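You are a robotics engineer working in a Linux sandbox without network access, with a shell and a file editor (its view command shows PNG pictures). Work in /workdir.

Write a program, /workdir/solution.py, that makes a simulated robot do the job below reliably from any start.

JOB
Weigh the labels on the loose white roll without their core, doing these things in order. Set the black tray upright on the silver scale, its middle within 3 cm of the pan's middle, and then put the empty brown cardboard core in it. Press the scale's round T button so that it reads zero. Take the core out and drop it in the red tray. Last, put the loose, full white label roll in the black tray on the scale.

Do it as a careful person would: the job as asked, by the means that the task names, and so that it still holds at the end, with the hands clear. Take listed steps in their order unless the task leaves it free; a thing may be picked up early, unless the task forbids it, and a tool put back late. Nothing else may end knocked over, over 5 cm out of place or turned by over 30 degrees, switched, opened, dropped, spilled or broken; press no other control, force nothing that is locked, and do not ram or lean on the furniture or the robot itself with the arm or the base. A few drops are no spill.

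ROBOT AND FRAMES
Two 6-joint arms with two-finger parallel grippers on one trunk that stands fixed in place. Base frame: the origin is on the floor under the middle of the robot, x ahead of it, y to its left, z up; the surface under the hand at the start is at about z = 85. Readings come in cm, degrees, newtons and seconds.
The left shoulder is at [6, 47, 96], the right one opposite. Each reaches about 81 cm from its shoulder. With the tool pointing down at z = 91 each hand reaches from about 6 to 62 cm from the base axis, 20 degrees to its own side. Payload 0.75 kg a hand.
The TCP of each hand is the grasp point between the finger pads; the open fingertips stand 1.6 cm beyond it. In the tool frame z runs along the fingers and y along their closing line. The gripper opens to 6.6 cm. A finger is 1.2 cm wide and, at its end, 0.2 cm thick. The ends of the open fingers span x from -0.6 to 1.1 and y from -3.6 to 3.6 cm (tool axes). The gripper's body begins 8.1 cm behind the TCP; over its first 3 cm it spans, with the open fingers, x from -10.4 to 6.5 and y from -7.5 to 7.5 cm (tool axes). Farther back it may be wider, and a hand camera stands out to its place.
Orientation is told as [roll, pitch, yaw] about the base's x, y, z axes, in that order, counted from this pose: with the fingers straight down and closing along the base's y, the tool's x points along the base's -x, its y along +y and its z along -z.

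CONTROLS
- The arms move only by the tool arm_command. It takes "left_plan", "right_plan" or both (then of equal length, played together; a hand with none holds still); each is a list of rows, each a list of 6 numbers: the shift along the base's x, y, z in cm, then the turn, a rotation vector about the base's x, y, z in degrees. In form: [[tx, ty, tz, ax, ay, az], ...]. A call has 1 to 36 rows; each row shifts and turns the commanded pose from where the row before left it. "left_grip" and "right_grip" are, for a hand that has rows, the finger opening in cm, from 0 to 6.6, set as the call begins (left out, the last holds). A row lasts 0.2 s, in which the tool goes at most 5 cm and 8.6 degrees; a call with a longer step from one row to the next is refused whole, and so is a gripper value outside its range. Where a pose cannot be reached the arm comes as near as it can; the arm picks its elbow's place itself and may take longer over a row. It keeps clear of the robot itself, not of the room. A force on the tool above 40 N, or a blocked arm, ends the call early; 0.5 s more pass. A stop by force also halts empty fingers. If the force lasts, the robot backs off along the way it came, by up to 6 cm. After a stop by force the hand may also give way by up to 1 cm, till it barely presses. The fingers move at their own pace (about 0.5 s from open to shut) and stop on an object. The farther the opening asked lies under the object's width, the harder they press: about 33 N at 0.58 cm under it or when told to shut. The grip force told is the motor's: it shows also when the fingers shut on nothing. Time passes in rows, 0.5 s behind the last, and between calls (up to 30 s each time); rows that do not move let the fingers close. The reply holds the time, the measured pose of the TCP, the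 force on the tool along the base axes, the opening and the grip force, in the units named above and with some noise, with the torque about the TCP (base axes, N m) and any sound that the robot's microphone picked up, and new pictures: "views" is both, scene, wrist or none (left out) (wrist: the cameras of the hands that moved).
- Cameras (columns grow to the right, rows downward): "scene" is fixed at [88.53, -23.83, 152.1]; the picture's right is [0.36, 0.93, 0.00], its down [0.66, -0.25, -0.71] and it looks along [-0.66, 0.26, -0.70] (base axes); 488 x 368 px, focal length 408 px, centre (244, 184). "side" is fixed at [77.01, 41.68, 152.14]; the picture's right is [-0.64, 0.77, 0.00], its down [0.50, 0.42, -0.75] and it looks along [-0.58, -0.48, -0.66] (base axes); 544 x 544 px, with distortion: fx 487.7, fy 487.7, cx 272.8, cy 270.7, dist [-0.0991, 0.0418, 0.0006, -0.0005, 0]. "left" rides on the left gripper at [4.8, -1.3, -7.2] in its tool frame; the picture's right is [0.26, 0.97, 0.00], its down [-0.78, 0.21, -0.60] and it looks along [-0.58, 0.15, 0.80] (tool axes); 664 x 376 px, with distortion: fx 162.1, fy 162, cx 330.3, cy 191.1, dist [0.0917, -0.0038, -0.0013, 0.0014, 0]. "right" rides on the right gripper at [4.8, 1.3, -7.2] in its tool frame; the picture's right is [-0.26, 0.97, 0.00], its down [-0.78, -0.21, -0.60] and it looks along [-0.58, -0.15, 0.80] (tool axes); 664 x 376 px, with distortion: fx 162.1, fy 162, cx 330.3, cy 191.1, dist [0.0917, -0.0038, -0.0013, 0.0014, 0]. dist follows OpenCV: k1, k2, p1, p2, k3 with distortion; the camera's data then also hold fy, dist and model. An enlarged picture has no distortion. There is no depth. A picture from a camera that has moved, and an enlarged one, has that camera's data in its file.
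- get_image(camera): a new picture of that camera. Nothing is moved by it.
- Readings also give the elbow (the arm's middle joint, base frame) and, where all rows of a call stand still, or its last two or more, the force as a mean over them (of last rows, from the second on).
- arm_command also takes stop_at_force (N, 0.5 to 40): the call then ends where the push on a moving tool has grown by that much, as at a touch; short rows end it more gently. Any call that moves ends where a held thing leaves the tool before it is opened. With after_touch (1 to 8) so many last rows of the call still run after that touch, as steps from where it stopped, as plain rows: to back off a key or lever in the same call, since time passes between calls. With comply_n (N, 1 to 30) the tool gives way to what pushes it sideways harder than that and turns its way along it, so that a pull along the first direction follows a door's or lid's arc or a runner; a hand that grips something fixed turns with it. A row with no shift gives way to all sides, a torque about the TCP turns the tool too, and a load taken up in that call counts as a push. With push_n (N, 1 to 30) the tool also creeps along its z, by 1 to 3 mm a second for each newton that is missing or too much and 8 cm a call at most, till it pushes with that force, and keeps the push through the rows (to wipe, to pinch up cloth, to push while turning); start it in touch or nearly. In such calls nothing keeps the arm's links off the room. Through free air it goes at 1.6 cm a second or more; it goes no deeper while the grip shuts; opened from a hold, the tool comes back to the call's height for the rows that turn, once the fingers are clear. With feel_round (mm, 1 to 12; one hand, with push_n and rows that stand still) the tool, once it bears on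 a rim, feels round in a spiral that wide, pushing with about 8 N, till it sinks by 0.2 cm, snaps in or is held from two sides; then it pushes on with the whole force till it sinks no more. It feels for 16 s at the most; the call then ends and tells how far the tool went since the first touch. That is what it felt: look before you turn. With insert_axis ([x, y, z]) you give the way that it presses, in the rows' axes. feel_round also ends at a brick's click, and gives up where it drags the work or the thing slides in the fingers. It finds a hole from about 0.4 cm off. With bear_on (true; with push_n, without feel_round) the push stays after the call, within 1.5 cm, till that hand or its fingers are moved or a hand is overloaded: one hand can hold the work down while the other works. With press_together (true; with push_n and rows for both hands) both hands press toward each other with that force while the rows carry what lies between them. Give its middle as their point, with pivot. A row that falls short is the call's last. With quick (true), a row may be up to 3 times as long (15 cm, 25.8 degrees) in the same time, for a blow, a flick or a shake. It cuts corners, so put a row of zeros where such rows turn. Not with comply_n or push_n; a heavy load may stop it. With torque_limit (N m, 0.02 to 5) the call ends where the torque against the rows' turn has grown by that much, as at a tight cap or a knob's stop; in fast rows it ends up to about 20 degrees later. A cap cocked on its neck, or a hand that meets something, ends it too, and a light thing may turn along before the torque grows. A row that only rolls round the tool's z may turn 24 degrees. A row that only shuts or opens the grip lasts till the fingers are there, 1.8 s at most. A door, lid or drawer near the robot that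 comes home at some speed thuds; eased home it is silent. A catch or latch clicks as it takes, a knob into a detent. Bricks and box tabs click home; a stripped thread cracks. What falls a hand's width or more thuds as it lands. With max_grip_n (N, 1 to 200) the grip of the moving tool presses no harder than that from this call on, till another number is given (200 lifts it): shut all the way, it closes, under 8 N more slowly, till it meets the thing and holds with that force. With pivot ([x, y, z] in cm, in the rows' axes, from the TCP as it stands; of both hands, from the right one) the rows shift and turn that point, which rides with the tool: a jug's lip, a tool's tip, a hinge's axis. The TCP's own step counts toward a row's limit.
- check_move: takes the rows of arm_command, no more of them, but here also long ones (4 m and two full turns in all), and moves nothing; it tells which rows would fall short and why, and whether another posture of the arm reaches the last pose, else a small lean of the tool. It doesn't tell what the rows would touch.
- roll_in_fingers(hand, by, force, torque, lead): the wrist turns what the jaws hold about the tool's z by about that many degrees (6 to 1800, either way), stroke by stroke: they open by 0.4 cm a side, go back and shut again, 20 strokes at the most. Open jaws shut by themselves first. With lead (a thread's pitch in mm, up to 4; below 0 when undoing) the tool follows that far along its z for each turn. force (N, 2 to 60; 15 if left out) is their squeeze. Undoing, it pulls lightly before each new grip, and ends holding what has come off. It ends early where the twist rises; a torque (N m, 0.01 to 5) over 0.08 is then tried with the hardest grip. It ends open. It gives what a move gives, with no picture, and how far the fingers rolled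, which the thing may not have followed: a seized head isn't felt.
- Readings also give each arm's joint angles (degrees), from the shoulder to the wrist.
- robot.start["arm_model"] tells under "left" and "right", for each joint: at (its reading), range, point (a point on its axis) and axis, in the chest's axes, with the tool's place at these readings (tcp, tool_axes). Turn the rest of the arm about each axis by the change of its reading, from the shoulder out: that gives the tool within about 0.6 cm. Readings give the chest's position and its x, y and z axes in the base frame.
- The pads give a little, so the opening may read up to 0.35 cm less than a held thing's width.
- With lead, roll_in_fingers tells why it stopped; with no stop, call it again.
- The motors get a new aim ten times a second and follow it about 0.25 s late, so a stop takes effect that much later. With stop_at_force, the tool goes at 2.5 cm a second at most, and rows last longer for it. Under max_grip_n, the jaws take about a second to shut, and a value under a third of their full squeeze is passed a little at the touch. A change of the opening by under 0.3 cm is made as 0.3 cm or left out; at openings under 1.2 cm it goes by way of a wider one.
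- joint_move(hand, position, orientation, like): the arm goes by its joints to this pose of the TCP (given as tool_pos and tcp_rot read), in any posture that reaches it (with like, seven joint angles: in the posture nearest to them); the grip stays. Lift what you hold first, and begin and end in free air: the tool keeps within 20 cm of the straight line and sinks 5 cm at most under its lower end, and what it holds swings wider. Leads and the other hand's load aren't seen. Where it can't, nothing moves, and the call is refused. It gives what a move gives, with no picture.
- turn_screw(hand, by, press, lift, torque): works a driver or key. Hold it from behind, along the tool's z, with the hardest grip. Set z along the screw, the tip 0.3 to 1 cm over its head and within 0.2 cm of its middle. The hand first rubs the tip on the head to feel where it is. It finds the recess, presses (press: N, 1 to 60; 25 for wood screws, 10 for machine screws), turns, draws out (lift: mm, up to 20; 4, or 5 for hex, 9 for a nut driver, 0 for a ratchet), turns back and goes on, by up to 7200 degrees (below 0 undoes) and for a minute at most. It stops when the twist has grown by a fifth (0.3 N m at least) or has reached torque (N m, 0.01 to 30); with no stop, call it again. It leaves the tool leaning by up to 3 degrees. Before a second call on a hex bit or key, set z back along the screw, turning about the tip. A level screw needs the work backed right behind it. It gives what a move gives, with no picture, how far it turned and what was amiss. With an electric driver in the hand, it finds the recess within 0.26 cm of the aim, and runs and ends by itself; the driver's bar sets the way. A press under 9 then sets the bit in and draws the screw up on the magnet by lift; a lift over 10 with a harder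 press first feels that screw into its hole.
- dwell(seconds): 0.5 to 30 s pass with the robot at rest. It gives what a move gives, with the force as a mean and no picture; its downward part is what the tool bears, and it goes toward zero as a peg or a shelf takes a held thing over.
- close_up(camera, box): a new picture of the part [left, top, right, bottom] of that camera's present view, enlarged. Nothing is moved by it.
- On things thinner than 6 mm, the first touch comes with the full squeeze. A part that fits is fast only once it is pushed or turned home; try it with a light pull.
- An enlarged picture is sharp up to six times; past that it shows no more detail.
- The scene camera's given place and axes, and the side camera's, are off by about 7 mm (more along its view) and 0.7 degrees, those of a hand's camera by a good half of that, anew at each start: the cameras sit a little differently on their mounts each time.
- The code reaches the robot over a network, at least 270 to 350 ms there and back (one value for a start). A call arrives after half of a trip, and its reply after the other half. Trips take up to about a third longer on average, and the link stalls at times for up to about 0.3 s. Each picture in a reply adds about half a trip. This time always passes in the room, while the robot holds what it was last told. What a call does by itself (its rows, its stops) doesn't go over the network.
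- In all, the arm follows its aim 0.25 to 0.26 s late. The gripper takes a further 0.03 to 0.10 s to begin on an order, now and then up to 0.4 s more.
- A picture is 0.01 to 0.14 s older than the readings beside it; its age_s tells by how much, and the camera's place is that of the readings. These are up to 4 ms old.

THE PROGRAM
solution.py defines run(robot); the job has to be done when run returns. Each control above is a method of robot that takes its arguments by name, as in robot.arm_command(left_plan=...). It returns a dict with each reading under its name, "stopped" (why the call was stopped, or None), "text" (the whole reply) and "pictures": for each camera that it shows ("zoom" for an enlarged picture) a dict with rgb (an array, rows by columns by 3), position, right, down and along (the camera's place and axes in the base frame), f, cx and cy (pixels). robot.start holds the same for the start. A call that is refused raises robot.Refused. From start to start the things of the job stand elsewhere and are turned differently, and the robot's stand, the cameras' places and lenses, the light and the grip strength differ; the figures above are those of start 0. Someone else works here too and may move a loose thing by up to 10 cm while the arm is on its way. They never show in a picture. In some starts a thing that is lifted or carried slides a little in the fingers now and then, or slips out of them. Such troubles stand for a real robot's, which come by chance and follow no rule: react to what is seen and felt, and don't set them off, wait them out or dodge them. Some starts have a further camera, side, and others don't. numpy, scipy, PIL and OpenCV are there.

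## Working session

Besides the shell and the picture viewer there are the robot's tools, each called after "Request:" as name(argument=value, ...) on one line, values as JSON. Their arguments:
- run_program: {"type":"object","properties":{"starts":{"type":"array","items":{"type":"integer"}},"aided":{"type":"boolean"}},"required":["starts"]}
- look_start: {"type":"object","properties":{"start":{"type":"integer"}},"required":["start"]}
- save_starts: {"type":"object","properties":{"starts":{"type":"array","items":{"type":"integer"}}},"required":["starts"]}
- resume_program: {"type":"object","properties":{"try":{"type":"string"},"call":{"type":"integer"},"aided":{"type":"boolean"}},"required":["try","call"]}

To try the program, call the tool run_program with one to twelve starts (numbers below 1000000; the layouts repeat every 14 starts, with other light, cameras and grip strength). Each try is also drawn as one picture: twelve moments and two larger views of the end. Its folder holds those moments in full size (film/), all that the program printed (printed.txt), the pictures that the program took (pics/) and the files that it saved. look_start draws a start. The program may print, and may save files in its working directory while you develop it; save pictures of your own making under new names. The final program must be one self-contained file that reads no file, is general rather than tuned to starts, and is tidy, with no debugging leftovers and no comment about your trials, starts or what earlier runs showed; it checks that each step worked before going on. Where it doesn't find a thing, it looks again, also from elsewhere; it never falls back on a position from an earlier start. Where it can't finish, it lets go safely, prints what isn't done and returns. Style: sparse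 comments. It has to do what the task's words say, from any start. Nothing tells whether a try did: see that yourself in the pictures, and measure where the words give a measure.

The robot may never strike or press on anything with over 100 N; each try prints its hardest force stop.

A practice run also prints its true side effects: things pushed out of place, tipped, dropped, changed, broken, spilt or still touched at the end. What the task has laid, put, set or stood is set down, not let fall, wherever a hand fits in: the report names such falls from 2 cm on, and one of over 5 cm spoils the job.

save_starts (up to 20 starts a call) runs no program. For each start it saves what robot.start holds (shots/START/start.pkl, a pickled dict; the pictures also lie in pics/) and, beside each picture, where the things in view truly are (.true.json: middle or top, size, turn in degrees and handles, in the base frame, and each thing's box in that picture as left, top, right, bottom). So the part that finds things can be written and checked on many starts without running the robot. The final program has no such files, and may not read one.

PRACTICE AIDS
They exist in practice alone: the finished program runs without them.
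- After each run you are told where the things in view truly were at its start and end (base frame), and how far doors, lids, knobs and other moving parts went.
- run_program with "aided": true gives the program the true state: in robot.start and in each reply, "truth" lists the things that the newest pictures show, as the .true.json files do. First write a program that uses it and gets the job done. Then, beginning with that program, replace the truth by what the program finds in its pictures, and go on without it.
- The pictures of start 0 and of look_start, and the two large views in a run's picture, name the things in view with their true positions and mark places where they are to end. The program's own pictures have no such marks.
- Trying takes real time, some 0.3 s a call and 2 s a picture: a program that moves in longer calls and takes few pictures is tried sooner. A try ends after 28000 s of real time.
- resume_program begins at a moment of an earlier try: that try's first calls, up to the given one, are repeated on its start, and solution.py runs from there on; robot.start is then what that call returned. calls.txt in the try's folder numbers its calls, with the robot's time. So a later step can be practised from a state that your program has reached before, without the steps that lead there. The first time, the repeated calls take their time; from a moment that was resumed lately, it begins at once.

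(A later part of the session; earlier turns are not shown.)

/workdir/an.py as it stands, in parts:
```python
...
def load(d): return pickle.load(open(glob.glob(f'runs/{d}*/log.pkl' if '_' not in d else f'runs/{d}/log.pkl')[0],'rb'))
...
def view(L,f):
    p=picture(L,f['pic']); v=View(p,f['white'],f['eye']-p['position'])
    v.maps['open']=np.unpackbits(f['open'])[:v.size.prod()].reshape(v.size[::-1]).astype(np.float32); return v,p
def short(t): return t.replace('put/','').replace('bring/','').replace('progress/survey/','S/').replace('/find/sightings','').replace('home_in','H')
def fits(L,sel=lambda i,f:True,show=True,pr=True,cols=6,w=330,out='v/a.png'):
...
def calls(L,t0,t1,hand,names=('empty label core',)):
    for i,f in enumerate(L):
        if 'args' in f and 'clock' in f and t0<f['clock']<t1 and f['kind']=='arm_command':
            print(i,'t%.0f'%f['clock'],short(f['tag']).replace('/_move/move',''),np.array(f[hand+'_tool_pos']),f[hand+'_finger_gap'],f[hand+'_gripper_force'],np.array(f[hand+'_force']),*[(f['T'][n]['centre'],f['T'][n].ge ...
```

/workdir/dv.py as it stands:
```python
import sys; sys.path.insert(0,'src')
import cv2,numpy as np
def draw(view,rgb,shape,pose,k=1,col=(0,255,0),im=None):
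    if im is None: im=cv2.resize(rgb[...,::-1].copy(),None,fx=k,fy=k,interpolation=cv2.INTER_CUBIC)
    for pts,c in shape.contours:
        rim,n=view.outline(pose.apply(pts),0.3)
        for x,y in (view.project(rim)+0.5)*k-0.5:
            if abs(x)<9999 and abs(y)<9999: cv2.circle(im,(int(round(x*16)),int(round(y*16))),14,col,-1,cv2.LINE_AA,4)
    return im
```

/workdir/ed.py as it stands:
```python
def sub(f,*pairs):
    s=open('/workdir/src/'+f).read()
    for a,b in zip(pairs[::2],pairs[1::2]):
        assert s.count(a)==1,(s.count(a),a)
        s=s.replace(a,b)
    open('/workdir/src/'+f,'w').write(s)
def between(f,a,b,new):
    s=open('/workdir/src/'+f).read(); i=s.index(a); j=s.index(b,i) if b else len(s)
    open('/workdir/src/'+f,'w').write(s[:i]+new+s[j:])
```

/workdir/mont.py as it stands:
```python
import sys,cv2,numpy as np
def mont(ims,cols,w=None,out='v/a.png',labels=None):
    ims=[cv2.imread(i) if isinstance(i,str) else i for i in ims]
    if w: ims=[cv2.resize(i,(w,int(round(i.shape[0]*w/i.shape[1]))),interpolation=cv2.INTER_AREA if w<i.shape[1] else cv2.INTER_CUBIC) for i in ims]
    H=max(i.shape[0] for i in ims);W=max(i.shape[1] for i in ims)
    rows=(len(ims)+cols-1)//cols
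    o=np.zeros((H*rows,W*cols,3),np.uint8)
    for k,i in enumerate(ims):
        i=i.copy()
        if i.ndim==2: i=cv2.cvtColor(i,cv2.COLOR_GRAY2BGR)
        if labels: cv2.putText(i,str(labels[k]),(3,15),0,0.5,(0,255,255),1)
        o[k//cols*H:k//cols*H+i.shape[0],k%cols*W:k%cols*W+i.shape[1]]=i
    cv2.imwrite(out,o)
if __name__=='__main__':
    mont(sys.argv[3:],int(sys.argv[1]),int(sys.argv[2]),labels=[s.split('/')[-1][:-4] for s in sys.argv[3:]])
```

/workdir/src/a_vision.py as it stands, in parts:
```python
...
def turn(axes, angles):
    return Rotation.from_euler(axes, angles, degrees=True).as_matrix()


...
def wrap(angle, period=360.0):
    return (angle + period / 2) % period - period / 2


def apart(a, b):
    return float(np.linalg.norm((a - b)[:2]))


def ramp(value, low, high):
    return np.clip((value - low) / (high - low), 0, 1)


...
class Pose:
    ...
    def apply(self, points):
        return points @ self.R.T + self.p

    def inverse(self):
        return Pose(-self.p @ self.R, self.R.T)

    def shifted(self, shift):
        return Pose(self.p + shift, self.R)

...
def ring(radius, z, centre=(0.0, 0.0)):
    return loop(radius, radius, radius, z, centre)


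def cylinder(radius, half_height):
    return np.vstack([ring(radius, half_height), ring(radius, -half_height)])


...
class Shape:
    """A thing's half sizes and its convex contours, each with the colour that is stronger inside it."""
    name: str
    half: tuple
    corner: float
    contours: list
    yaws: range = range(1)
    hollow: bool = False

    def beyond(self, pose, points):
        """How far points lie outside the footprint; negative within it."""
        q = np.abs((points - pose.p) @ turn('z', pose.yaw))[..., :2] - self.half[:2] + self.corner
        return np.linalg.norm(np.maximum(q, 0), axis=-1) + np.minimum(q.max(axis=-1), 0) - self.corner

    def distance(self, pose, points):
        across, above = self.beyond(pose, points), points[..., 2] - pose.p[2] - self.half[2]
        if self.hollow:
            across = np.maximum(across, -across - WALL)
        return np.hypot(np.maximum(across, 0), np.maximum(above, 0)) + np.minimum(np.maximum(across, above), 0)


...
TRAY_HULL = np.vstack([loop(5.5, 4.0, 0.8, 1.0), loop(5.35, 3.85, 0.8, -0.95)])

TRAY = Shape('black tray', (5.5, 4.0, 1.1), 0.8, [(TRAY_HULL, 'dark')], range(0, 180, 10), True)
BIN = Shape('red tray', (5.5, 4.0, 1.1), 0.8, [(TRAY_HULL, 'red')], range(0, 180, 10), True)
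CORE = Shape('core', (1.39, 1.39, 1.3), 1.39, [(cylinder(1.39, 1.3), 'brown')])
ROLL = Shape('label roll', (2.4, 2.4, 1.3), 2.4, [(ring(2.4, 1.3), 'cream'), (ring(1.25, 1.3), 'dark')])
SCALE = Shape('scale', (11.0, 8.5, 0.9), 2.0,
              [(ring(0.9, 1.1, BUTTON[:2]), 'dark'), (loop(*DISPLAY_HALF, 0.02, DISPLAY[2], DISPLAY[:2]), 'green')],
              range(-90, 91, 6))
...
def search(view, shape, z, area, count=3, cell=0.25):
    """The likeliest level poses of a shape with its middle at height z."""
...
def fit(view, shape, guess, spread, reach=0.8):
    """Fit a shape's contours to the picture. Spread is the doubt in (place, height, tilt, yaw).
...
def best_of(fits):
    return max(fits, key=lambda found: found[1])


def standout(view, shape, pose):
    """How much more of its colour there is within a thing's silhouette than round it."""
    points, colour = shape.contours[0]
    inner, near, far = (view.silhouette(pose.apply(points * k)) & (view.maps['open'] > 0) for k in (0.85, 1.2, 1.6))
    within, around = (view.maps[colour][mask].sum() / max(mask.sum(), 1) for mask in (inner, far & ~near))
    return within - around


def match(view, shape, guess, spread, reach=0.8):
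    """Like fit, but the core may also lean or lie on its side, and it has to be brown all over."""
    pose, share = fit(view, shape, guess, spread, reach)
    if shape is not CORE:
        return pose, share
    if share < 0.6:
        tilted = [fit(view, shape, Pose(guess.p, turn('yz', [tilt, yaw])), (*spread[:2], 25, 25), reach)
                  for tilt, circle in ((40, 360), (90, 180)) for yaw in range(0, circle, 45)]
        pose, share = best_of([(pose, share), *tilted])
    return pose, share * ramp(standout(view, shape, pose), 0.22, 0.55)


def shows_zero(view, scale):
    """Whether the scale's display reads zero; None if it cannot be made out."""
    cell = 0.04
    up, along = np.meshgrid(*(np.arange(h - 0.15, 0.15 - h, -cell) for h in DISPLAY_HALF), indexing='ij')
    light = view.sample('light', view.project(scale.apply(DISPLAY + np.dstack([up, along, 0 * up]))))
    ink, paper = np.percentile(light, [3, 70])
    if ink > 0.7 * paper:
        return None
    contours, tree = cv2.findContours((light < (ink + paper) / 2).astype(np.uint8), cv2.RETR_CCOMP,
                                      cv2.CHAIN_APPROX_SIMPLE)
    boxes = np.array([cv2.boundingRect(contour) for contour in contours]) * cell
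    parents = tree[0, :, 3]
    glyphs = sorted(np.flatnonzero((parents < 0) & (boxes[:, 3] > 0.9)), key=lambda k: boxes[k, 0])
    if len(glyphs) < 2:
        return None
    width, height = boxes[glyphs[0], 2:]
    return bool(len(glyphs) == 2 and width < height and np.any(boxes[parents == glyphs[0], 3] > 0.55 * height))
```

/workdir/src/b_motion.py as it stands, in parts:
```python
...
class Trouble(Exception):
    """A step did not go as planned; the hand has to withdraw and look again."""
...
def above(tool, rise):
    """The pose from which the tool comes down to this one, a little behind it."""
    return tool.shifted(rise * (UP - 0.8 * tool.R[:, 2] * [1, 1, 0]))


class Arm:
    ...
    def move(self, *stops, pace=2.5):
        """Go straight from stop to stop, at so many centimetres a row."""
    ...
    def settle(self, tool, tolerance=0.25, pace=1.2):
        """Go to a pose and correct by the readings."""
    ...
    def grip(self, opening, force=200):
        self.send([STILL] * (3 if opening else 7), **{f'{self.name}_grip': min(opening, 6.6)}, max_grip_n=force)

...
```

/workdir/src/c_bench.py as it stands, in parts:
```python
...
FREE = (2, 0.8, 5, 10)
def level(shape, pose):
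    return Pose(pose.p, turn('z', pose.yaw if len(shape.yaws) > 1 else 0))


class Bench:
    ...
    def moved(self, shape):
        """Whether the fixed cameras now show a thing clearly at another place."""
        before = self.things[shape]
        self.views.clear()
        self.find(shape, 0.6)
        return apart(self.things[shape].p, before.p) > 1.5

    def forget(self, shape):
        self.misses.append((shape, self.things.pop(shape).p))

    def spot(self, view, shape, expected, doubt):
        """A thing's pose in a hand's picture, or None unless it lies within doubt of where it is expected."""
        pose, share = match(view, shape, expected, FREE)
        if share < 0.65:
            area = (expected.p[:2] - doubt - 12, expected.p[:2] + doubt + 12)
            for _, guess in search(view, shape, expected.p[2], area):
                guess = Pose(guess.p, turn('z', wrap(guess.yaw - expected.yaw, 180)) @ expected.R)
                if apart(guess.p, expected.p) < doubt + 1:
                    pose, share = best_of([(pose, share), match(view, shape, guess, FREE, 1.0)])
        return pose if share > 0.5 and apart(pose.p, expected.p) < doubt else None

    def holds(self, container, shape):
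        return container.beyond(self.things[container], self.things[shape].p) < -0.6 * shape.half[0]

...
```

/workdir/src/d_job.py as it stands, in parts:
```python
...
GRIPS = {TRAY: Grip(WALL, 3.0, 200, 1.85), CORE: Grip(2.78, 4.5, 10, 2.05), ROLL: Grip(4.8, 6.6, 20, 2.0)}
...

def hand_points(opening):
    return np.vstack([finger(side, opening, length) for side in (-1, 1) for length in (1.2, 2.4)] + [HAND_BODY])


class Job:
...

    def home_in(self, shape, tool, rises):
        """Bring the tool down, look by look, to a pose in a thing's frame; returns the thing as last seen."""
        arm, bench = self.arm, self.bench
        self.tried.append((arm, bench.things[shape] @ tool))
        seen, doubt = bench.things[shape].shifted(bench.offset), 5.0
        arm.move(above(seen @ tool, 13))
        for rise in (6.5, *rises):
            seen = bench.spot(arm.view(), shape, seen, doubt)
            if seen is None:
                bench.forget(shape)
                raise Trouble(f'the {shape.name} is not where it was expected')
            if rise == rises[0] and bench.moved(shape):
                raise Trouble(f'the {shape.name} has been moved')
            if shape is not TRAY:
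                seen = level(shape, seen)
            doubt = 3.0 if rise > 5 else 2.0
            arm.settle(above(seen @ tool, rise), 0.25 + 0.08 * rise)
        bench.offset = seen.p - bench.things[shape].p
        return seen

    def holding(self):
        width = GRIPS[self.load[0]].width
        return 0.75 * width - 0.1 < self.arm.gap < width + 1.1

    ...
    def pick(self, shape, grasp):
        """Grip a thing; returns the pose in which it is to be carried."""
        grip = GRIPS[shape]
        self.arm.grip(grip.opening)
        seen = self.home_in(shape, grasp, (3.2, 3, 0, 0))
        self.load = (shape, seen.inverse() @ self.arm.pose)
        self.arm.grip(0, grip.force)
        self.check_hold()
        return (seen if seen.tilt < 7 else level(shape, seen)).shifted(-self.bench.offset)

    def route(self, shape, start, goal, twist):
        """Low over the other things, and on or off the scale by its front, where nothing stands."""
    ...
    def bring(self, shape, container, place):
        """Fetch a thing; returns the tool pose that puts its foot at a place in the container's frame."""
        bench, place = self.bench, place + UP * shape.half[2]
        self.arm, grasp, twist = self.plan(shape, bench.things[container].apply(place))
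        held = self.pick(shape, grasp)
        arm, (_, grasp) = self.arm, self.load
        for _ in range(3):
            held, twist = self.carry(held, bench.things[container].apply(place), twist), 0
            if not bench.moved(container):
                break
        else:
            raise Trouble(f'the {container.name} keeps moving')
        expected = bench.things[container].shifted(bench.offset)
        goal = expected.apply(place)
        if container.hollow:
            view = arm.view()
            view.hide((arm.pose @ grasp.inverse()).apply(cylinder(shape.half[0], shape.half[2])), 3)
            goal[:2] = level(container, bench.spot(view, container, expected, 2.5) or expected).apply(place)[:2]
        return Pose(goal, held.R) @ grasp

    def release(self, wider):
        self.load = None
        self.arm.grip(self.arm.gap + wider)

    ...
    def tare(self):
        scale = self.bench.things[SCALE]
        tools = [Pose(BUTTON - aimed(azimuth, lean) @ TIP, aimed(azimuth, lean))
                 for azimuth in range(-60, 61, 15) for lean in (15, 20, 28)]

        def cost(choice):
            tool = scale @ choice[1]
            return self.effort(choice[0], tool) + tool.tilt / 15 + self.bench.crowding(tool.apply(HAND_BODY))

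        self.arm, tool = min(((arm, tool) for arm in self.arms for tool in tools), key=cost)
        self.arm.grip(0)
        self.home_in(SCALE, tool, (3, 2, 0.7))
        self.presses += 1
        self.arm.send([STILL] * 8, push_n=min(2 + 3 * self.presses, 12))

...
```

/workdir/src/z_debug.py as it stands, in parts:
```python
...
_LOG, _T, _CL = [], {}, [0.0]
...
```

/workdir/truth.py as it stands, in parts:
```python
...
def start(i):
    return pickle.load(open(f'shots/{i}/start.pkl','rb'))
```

View /workdir/v/a.png

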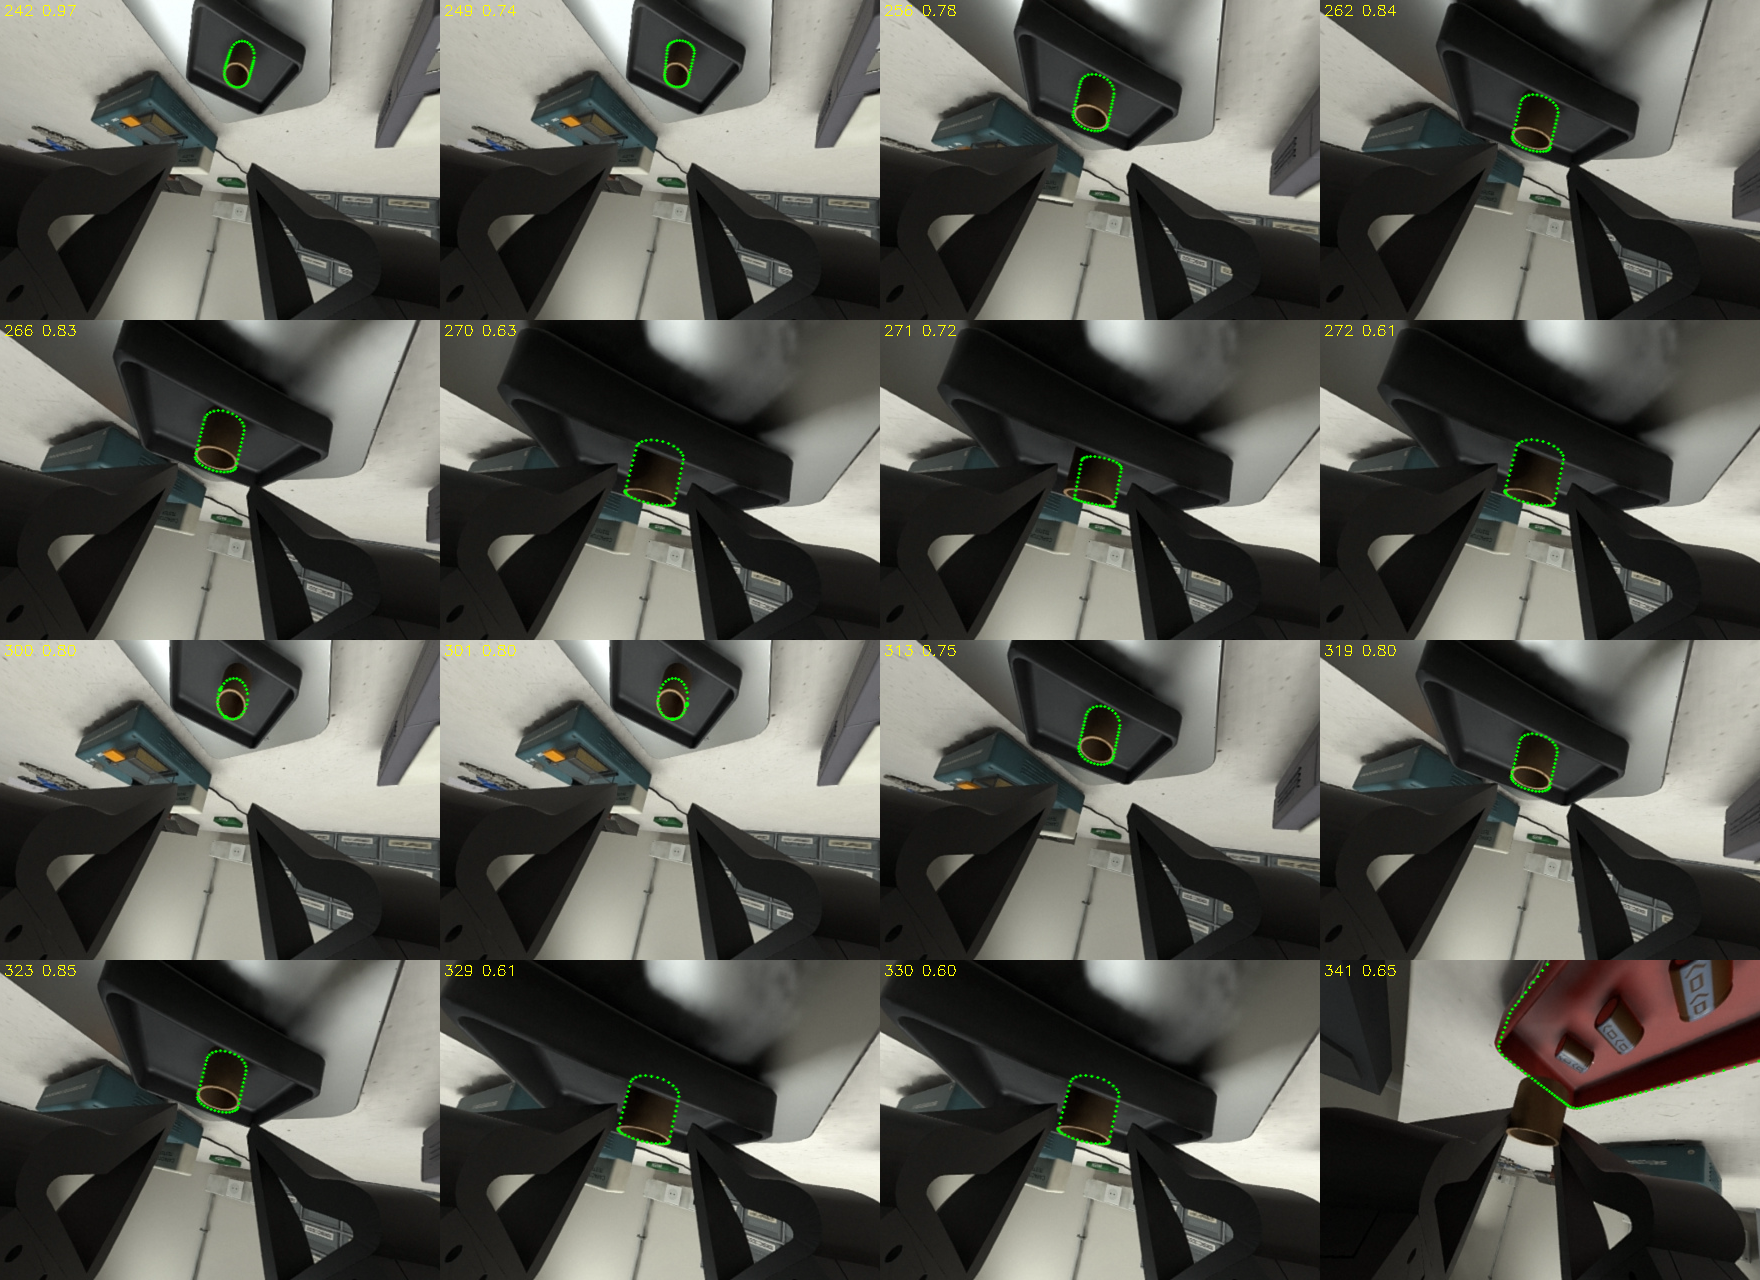

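```bash
cd /workdir && cat > t9.py <<'EOF'
from an import *
import sys,glob
for d in sorted(sum([glob.glob(f'runs/{a}*') for a in sys.argv[1:]],[])):
    L=load(d[5:]); out=[]
    for i,f in enumerate(L):
        if f['kind']=='fit' and 'bring/spot' in f['tag']:
            p=Pose(*f['pose']); out.append(f"{i}:{f['shape'][0]}{f['share']:.2f}{(p.p-np.array(f['T']['centre'])).round(1)}" if f['T'] else f"{i}:{f['shape'][0]}{f['share']:.2f}")
    print(d[5:],*out)
EOF
python3 t9.py 010; python3 - <<'EOF'
from an import *
L=load('010_start6')
calls(L,150,168,'right',('empty label core','reject tray'))
EOF
```

```text
010_start2 202:b0.64[ 0.4 -0.1 -0.3] 203:b0.57[ 1.6  0.7 -0.5] 204:b0.66[ 0.4 -0.1 -0.3] 302:r0.68[ 0.2 -0.2 -0. ] 354:b0.78[ 0.2 -0.5 -0.5]
010_start3 134:b0.66[ 0.6 -0.4 -0.6] 225:r0.71[ 0.5  0.  -0.4] 288:b0.70[ 0.1  0.  -0.5]
010_start5 205:b0.63[ 0.3  0.3 -0.3] 206:b0.54[ 0.5  0.5 -0.2] 207:b0.61[ 1.6  1.4 -0.4] 323:r0.87[-0.1  0.   0. ] 443:b0.71[ 0.3 -0.5 -0.3]
010_start6 120:b0.73[ 1.1 -0.2 -0.8] 217:r0.70[ 0.8  0.2 -0.8] 283:b0.59[ 0.8  0.1 -0.3] 284:b0.45[ 1.1 -0.1 -0.8]
010_start7 160:b0.35[ 0.1  0.1 -0.2] 161:b0.57[ 1.2 -0.5 -0.9] 162:b0.53[-0.8 -2.3 -0.7] 259:r0.71[ 0.1 -0.2  0.1] 313:b0.78[ 0.  -0.1 -0.4]
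010_start8 172:b0.71[ 0.  -0.3 -0.4] 341:r0.65[ 0.7  0.2 -0.5] 410:b0.61[ 0.9 -0.5 -1.1] 411:b0.63[ 0.2  0.3 -1. ]
207 t150 discard/pick/H/settle [55.97 -6.53 89.63] 4.52 0.0 [-20.1 -19.5  -2.1] ([55.3, -6.4, 88.5], 0) ([34.0, -19.0, 86.1], 0)
209 t154 discard/pick/grip [56.02 -6.53 89.67] 2.56 8.5 [-18.8 -18.5   0.1] ([55.3, -6.9, 88.5], 0) ([34.0, -19.0, 86.1], 0)
210 t155 discard/carry/settle [56.03 -6.43 93.13] 2.56 8.2 [ -0.9  -0.3 -10.1] ([55.3, -6.7, 92.0], 0) ([34.0, -19.0, 86.1], 0)
212 t160 discard/carry [ 35.83 -21.93  92.06] 2.56 8.1 [10.5 10.5 -0.6] ([35.2, -22.6, 91.0], 1) ([34.0, -19.0, 86.1], 0)
216 t161 discard/view/picture [ 35.8  -22.03  92.05] 2.56 8.5 [10.   9.9 -1.9] ([35.1, -22.7, 91.0], 1) ([34.0, -19.0, 86.1], 0)
218 t162 discard/settle [ 36.57 -21.75  90.9 ] 2.56 8.7 [2.6 0.2 7.5] ([35.9, -22.5, 89.8], 1) ([34.0, -19.0, 86.1], 0)
220 t165 discard [ 36.95 -22.2   89.08] 2.56 8.9 [-10.6  -8.    1.4] ([36.3, -22.9, 88.0], 0) ([34.2, -19.2, 86.1], 0)
222 t167 discard/release/grip [ 36.99 -22.21  89.1 ] 4.16 0.1 [-1. -1. -1.] ([36.6, -23.3, 86.7], 0) ([34.6, -19.7, 86.1], 0)
```

```bash
cd /workdir && cat > t10.py <<'EOF'
from an import *
import sys,glob
rows=[]
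for d in sorted(sum([glob.glob(f'runs/{a}*') for a in sys.argv[1:]],[])):
    L=load(d[5:])
    for i,f in enumerate(L):
        if f['kind']=='fit' and 'bring/spot' in f['tag'] and L[i-1]['kind']!='fit' and f['shape']=='black tray':
            mv=[m for m in L[:i] if m['kind']=='moved'][-1]; T=L[i-1]['T']
            name=min(('empty label core','spare label roll'),key=lambda n:np.linalg.norm(np.array(T[n]['centre'])-mv['b'][0]))
            e0=(np.array(T[name]['centre'])-T['weighing tray']['centre']-(mv['b'][0]-mv['goal'][0]))[:2]
            v,_=view(L,f); g=Pose(*f['guess']); o=[]
            for sp,re in ((FREE,.8),(FREE,1.2),((0.7,0.3,2,3),.8),((0.7,0.3,2,3),1.2)):
                p,s=fit(v,TRAY,g,sp,re); o.append((s,e0+(p.p-g.p)[:2]))
            print(d[5:],i,name[-4:],e0.round(1),*['%.2f%s'%(s,e.round(1)) for s,e in o]); rows.append([np.linalg.norm(e0)]+[np.linalg.norm(e) for s,e in o])
print(np.mean(rows,0),np.max(rows,0))
EOF
python3 t10.py 010; python3 - <<'EOF'
from an import *
import glob
from mont import mont
ims=[];lab=[]
for d in sorted(glob.glob('runs/010*')):
    L=load(d[5:])
    for i,f in enumerate(L):
        if f['kind']=='fit' and 'bring/spot' in f['tag'] and L[i-1]['kind']!='fit' and f['shape']=='black tray':
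            v,pic=view(L,f); ims.append(draw(v,np.uint8(255*(pic['rgb']/255)**0.6),TRAY,Pose(*f['pose']),1)[:300]); lab.append(d[9:]+' %d %.2f'%(i,f['share']))
mont(ims,3,620,out='v/a.png',labels=lab)
EOF
```

```text
010_start2 202 core [ 0.5 -0.2] 0.63[ 0.3 -0.1] 0.66[ 0.3 -0.1] 0.57[ 0.3 -0.1] 0.61[ 0.3 -0.1]
010_start2 354 roll [-0.1 -0.1] 0.78[ 0.1 -0.3] 0.77[ 0.1 -0.3] 0.71[ 0.1 -0.2] 0.77[ 0.1 -0.2]
010_start3 134 core [-0.   0.2] 0.68[ 0.1 -0. ] 0.68[ 0.3 -0.1] 0.64[ 0.1 -0. ] 0.63[ 0.3 -0.1]
010_start3 288 roll [0.1 0.2] 0.71[-0.1  0.1] 0.66[-0.1  0.1] 0.68[-0.1  0.2] 0.61[-0.1  0.2]
010_start5 205 core [ 0.7 -0.2] 0.64[0.3 0.3] 0.56[0.2 0.3] 0.64[0.3 0.2] 0.54[0.2 0.3]
010_start5 443 roll [ 0.2 -0.1] 0.70[ 0.2 -0.3] 0.66[ 0.2 -0.2] 0.73[ 0.2 -0.2] 0.64[ 0.2 -0.2]
010_start6 120 core [ 0.3 -0.4] 0.73[ 0.1 -0.7] 0.73[ 0.1 -0.7] 0.70[ 0.1 -0.7] 0.73[ 0.1 -0.7]
010_start6 283 roll [ 0.1 -0. ] 0.59[-0.1 -0.3] 0.66[-0.  -0.4] 0.59[-0.1 -0.3] 0.64[-0.  -0.4]
010_start7 160 core [-0.4  0.5] 0.35[-0.3  0.5] 0.63[0.3 0.4] 0.00[-0.4  0.5] 0.51[ 0.7 -0.1]
010_start7 313 roll [0.3 0.2] 0.78[-0.  0.] 0.73[-0.  0.] 0.75[-0.  0.] 0.64[-0.   0.1]
010_start8 172 core [0.2 0. ] 0.71[-0.3  0.5] 0.64[-0.1  0.7] 0.71[-0.3  0.5] 0.59[-0.1  0.7]
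010_start8 410 roll [ 0.7 -0. ] 0.56[ 0.7 -0.4] 0.51[ 0.6 -0.5] 0.61[ 0.8 -0.4] 0.38[ 0.7 -0.4]
[0.38 0.39 0.4  0.39 0.43] [0.75 0.8  0.78 0.92 0.82]
```

View /workdir/v/a.png

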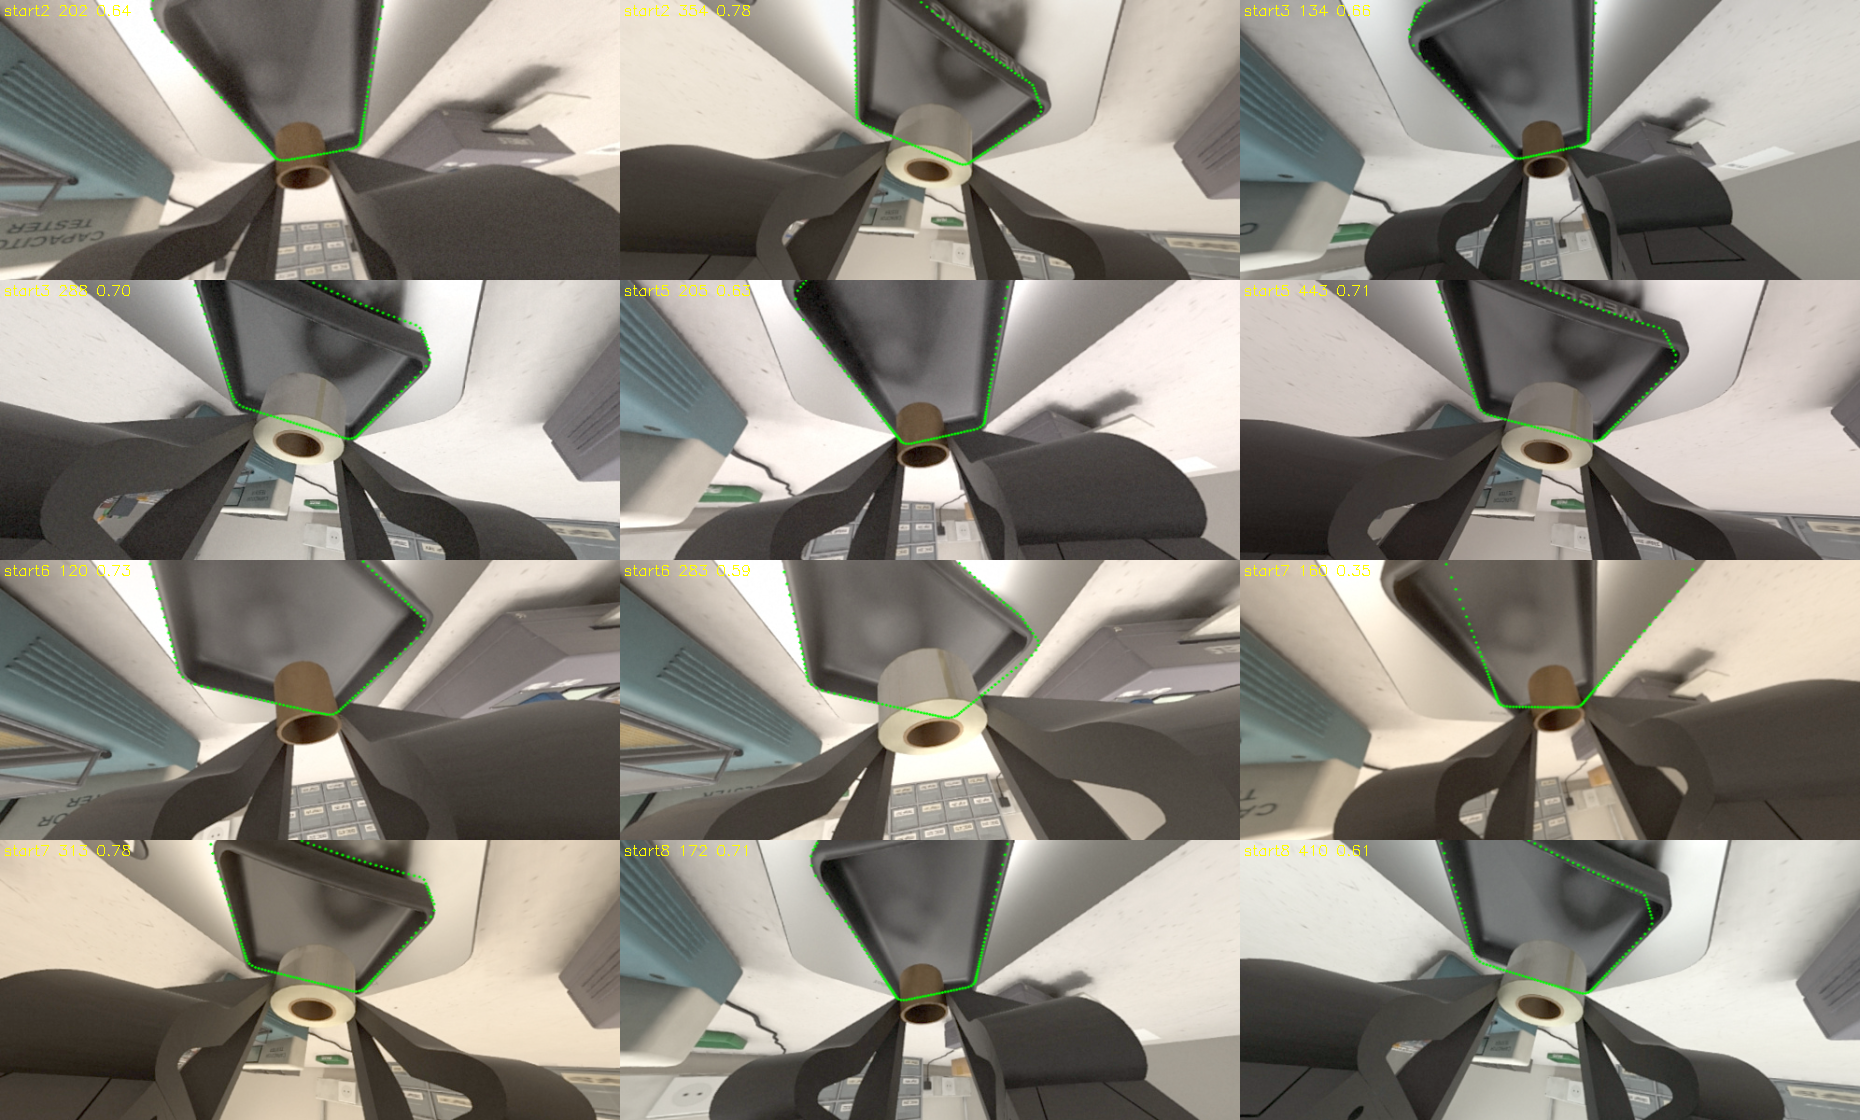

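```bash
cd /workdir && python3 - <<'EOF'
from an import *
L=load('010_start7')
sel=lambda i,f:95<i<162 and f['shape']=='black tray'
for i,f in enumerate(L):
    if f['kind']=='fit' and sel(i,f): print(i,short(f['tag']),f['pic'][1],'%.2f'%f['share'],'%.0f %.0f'%(Pose(*f['guess']).yaw,Pose(*f['pose']).yaw),f['pose'][0]-f['T']['centre'])
fits(L,sel,pr=False,cols=4,w=440)
EOF
```

```text
105 S/find/unmoved scene 0.00 11 11 [-13.27  23.24  -1.8 ]
107 S/find/unmoved side 0.00 11 11 [-13.27  23.24  -1.8 ]
109 S/match zoom 0.88 40 41 [ 0.43 -0.5   0.01]
158 moved/find/unmoved scene 0.55 41 41 [ 0.33 -0.62 -0.  ]
160 spot/match right 0.35 41 19 [ 0.08  0.12 -0.19]
161 spot/match right 0.57 50 42 [ 1.23 -0.52 -0.91]
```

View /workdir/v/a.png

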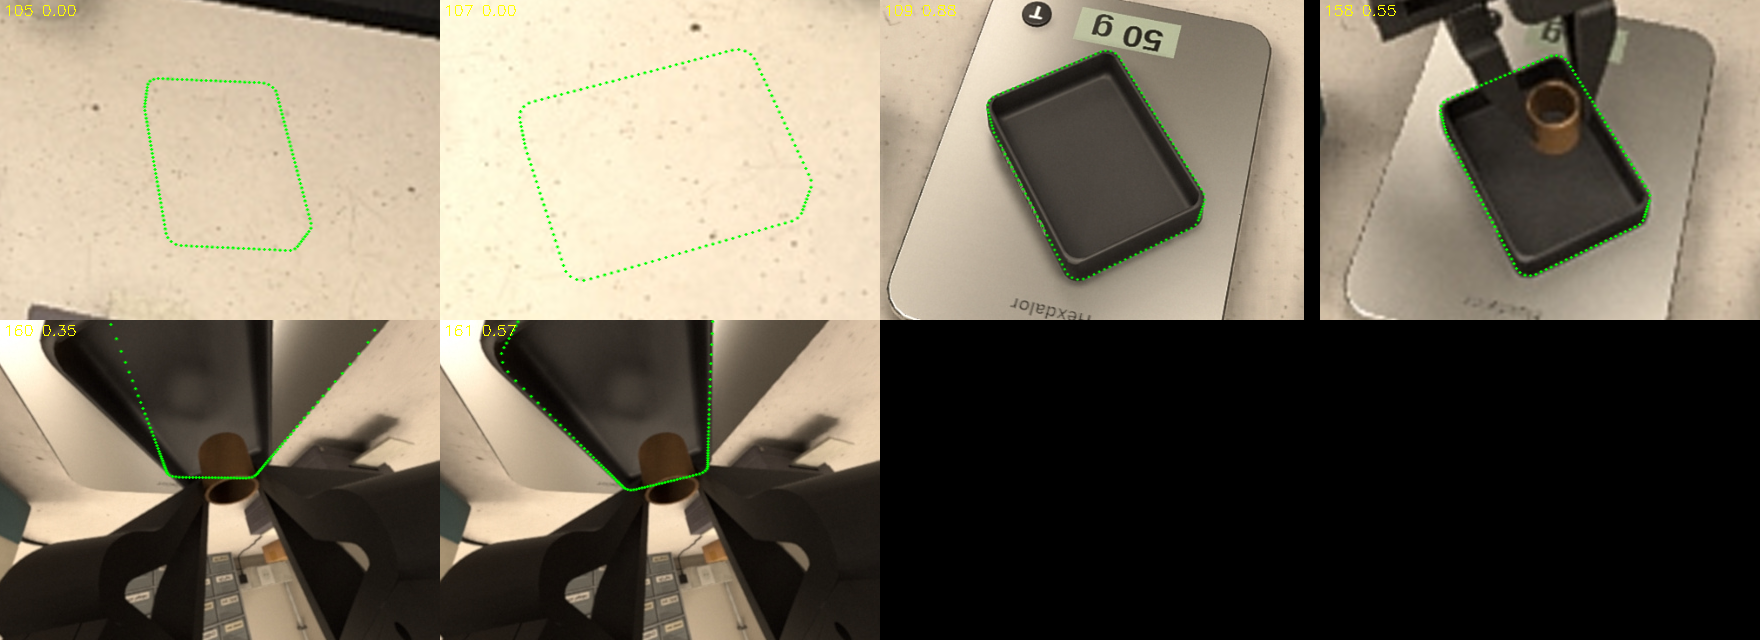

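```bash
cd /workdir && python3 - <<'EOF'
from ed import *
between('a_vision.py','def match(','def shows_zero(','''def match(view, shape, guess, spread, reach=0.8):
    """Like fit, but a thing that has been dropped may also lean, and the core has to be brown all over."""
    pose, share = fit(view, shape, guess, spread, reach)
    if share < 0.6 and shape.tilts:
        starts = [turn('zyz', [-way, tilt, way]) @ turn('z', guess.yaw)
                  for tilt in shape.tilts for way in range(0, 360, 45)]
        tilted, confirmed = best_of(fit(view, shape, Pose(guess.p, R), (spread[0], spread[1], 20, 10), reach)
                                    for R in starts)
        pose, share = best_of([(pose, share), (tilted, 0.85 * confirmed)])
    return pose, share * ramp(standout(view, shape, pose), 0.22, 0.55) if shape is CORE else share


''')
sub('a_vision.py','''    yaws: range = range(1)
    hollow: bool = False
''','''    yaws: range = range(1)
    tilts: tuple = ()
    hollow: bool = False
''',
"""[(TRAY_HULL, 'dark')], range(0, 180, 10), True)""","""[(TRAY_HULL, 'dark')], range(0, 180, 10), (12,), hollow=True)""",
"""[(TRAY_HULL, 'red')], range(0, 180, 10), True)""","""[(TRAY_HULL, 'red')], range(0, 180, 10), hollow=True)""",
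"""[(cylinder(1.39, 1.3), 'brown')])""","""[(cylinder(1.39, 1.3), 'brown')], tilts=(40, 85))""",
"""(ring(1.25, 1.3), 'dark')])""","""(ring(1.25, 1.3), 'dark')], tilts=(25,))""")
between('c_bench.py','    def spot(','    def holds(','''    def spot(self, view, shape, expected, doubt):
        """A thing's pose in a hand's picture, or None unless it lies within doubt of where it is expected."""
        fits = [match(view, shape, expected, FREE)]
        if fits[0][1] < 0.65 and doubt > 2:
            area = (expected.p[:2] - doubt - 12, expected.p[:2] + doubt + 12)
            for _, guess in search(view, shape, expected.p[2], area):
                guess = Pose(guess.p, turn('z', wrap(guess.yaw - expected.yaw, 180)) @ expected.R)
                if apart(guess.p, expected.p) < doubt + 1:
                    fits.append(match(view, shape, guess, FREE, 1.0))
        return best_of([(None, 0.5), *(found for found in fits if apart(found[0].p, expected.p) < doubt)])[0]

''')
between('d_job.py','    def home_in(','    def holding(','''    def home_in(self, shape, tool, rises):
        """Bring the tool down, look by look, toward a pose in a thing's frame; returns the thing as last seen."""
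        arm, bench = self.arm, self.bench
        self.tried.append((arm, bench.things[shape] @ tool))
        seen = bench.things[shape].shifted(bench.offset)
        arm.move(above(seen @ tool, 13))
        for rise, doubt in zip((6.5, 3.2, *rises), (5, 3, 1.5, 1)):
            seen = bench.spot(arm.view(), shape, seen, doubt)
            if seen is None:
                bench.forget(shape)
                raise Trouble(f'the {shape.name} is not where it was expected')
            if rise == rises[0] and bench.moved(shape):
                raise Trouble(f'the {shape.name} has been moved')
            arm.settle(above(as_gripped(shape, seen) @ tool, rise), 0.25 + 0.08 * rise)
        if seen.tilt < 9:
            bench.offset = seen.p - bench.things[shape].p
        return seen

''')
sub('d_job.py','''def hand_points(''','''def as_gripped(shape, pose):
    """The hand follows the tray's tilt; all else is taken as if it stood level."""
    return pose if shape is TRAY else level(shape, pose)


def hand_points(''',
'''        grip = GRIPS[shape]
        self.arm.grip(grip.opening)
        seen = self.home_in(shape, grasp, (3.2, 3, 0, 0))
        self.load = (shape, seen.inverse() @ self.arm.pose)
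        self.arm.grip(0, grip.force)
''','''        arm, grip = self.arm, GRIPS[shape]
        arm.grip(grip.opening)
        seen = self.home_in(shape, grasp, (3, 0))
        seen = as_gripped(shape, self.bench.spot(arm.view(), shape, seen, 0.8) or seen)
        arm.settle(seen @ grasp)
        self.load = (shape, seen.inverse() @ arm.pose)
        arm.grip(0, grip.force)
''',
'''            goal[:2] = level(container, bench.spot(view, container, expected, 2.5) or expected).apply(place)[:2]
''','''            seen = level(container, bench.spot(view, container, expected, 1.8) or expected)
            goal[:2] = (goal + seen.apply(place))[:2] / 2
''',
'''tool, (3, 2, 0.7))''','''tool, (2, 0.7))''')
EOF
cat > src/y_drop.py <<'EOF'


# ---- development only: forced drops ----
_rng, _dropped, _carry = [None], set(), Job.carry
def _drop_carry(self, start, goal, twist):
    arm, (shape, grasp) = self.arm, self.load
    if _rng[0] is None: _rng[0] = np.random.default_rng(int(abs(arm.robot.start['pictures']['scene']['position'][0]) * 1000) + DROP_SEED)
    key = (shape.name, self.step)
    if key in _dropped or self.step not in DROP_STEPS: return _carry(self, start, goal, twist)
    _dropped.add(key); rng = _rng[0]; B = self.bench.things
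    stops = list(self.route(shape, start, goal, twist))
    fine = [Pose(a.p + (b.p - a.p) * k, a.R) for a, b in zip(stops, stops[1:]) for k in np.arange(0, 1, 0.1)]
    edge, want = {0: [(SCALE, rng.uniform(0.3, 3.5))], 1: [(SCALE, rng.uniform(-0.3, 1)), (TRAY, rng.uniform(-1.2, 1))],
                  3: [(SCALE, rng.uniform(-0.3, 1)), (TRAY, rng.uniform(-1.2, 1)), (BIN, rng.uniform(-0.5, 1))],
                  4: [(SCALE, rng.uniform(0, 1.8)), (TRAY, rng.uniform(-2.2, -0.3)), (TRAY, rng.uniform(-2, 1.8))]}[self.step][rng.integers(6) % {0: 1, 1: 2, 3: 3, 4: 3}[self.step]]
    k = int(np.argmin([abs(edge.beyond(B[edge], s.p) - want) for s in fine]))
    path = [s.shifted(self.bench.offset) @ grasp for s in stops[:k // 10 + 1] + [fine[k]]]
    arm.settle(path[0], 0.5); arm.move(*path[1:], pace=2.2); arm.settle(path[-1], 0.4)
    self.release(1.2)
    print('  FORCED DROP', shape.name, edge.name, '%.1f' % want, 't', _CL[0])
    raise Trouble('forced drop')
Job.carry = _drop_carry
EOF
cat > build.sh <<'EOF'
#!/bin/bash
cd /workdir
cat src/a_vision.py src/b_motion.py src/c_bench.py src/d_job.py > core.py
if [ "$1" = final ]; then cp core.py solution.py
elif [ "$1" = drop ]; then (cat core.py; echo "DROP_STEPS, DROP_SEED = ($2,), ${3:-0}"; cat src/y_drop.py src/z_debug.py) > solution.py
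else cat core.py src/z_debug.py > solution.py; fi
python3 -c "import solution" && wc -l solution.py
EOF
./build.sh drop 0,1,3,4
```

```text
1021 solution.py
```

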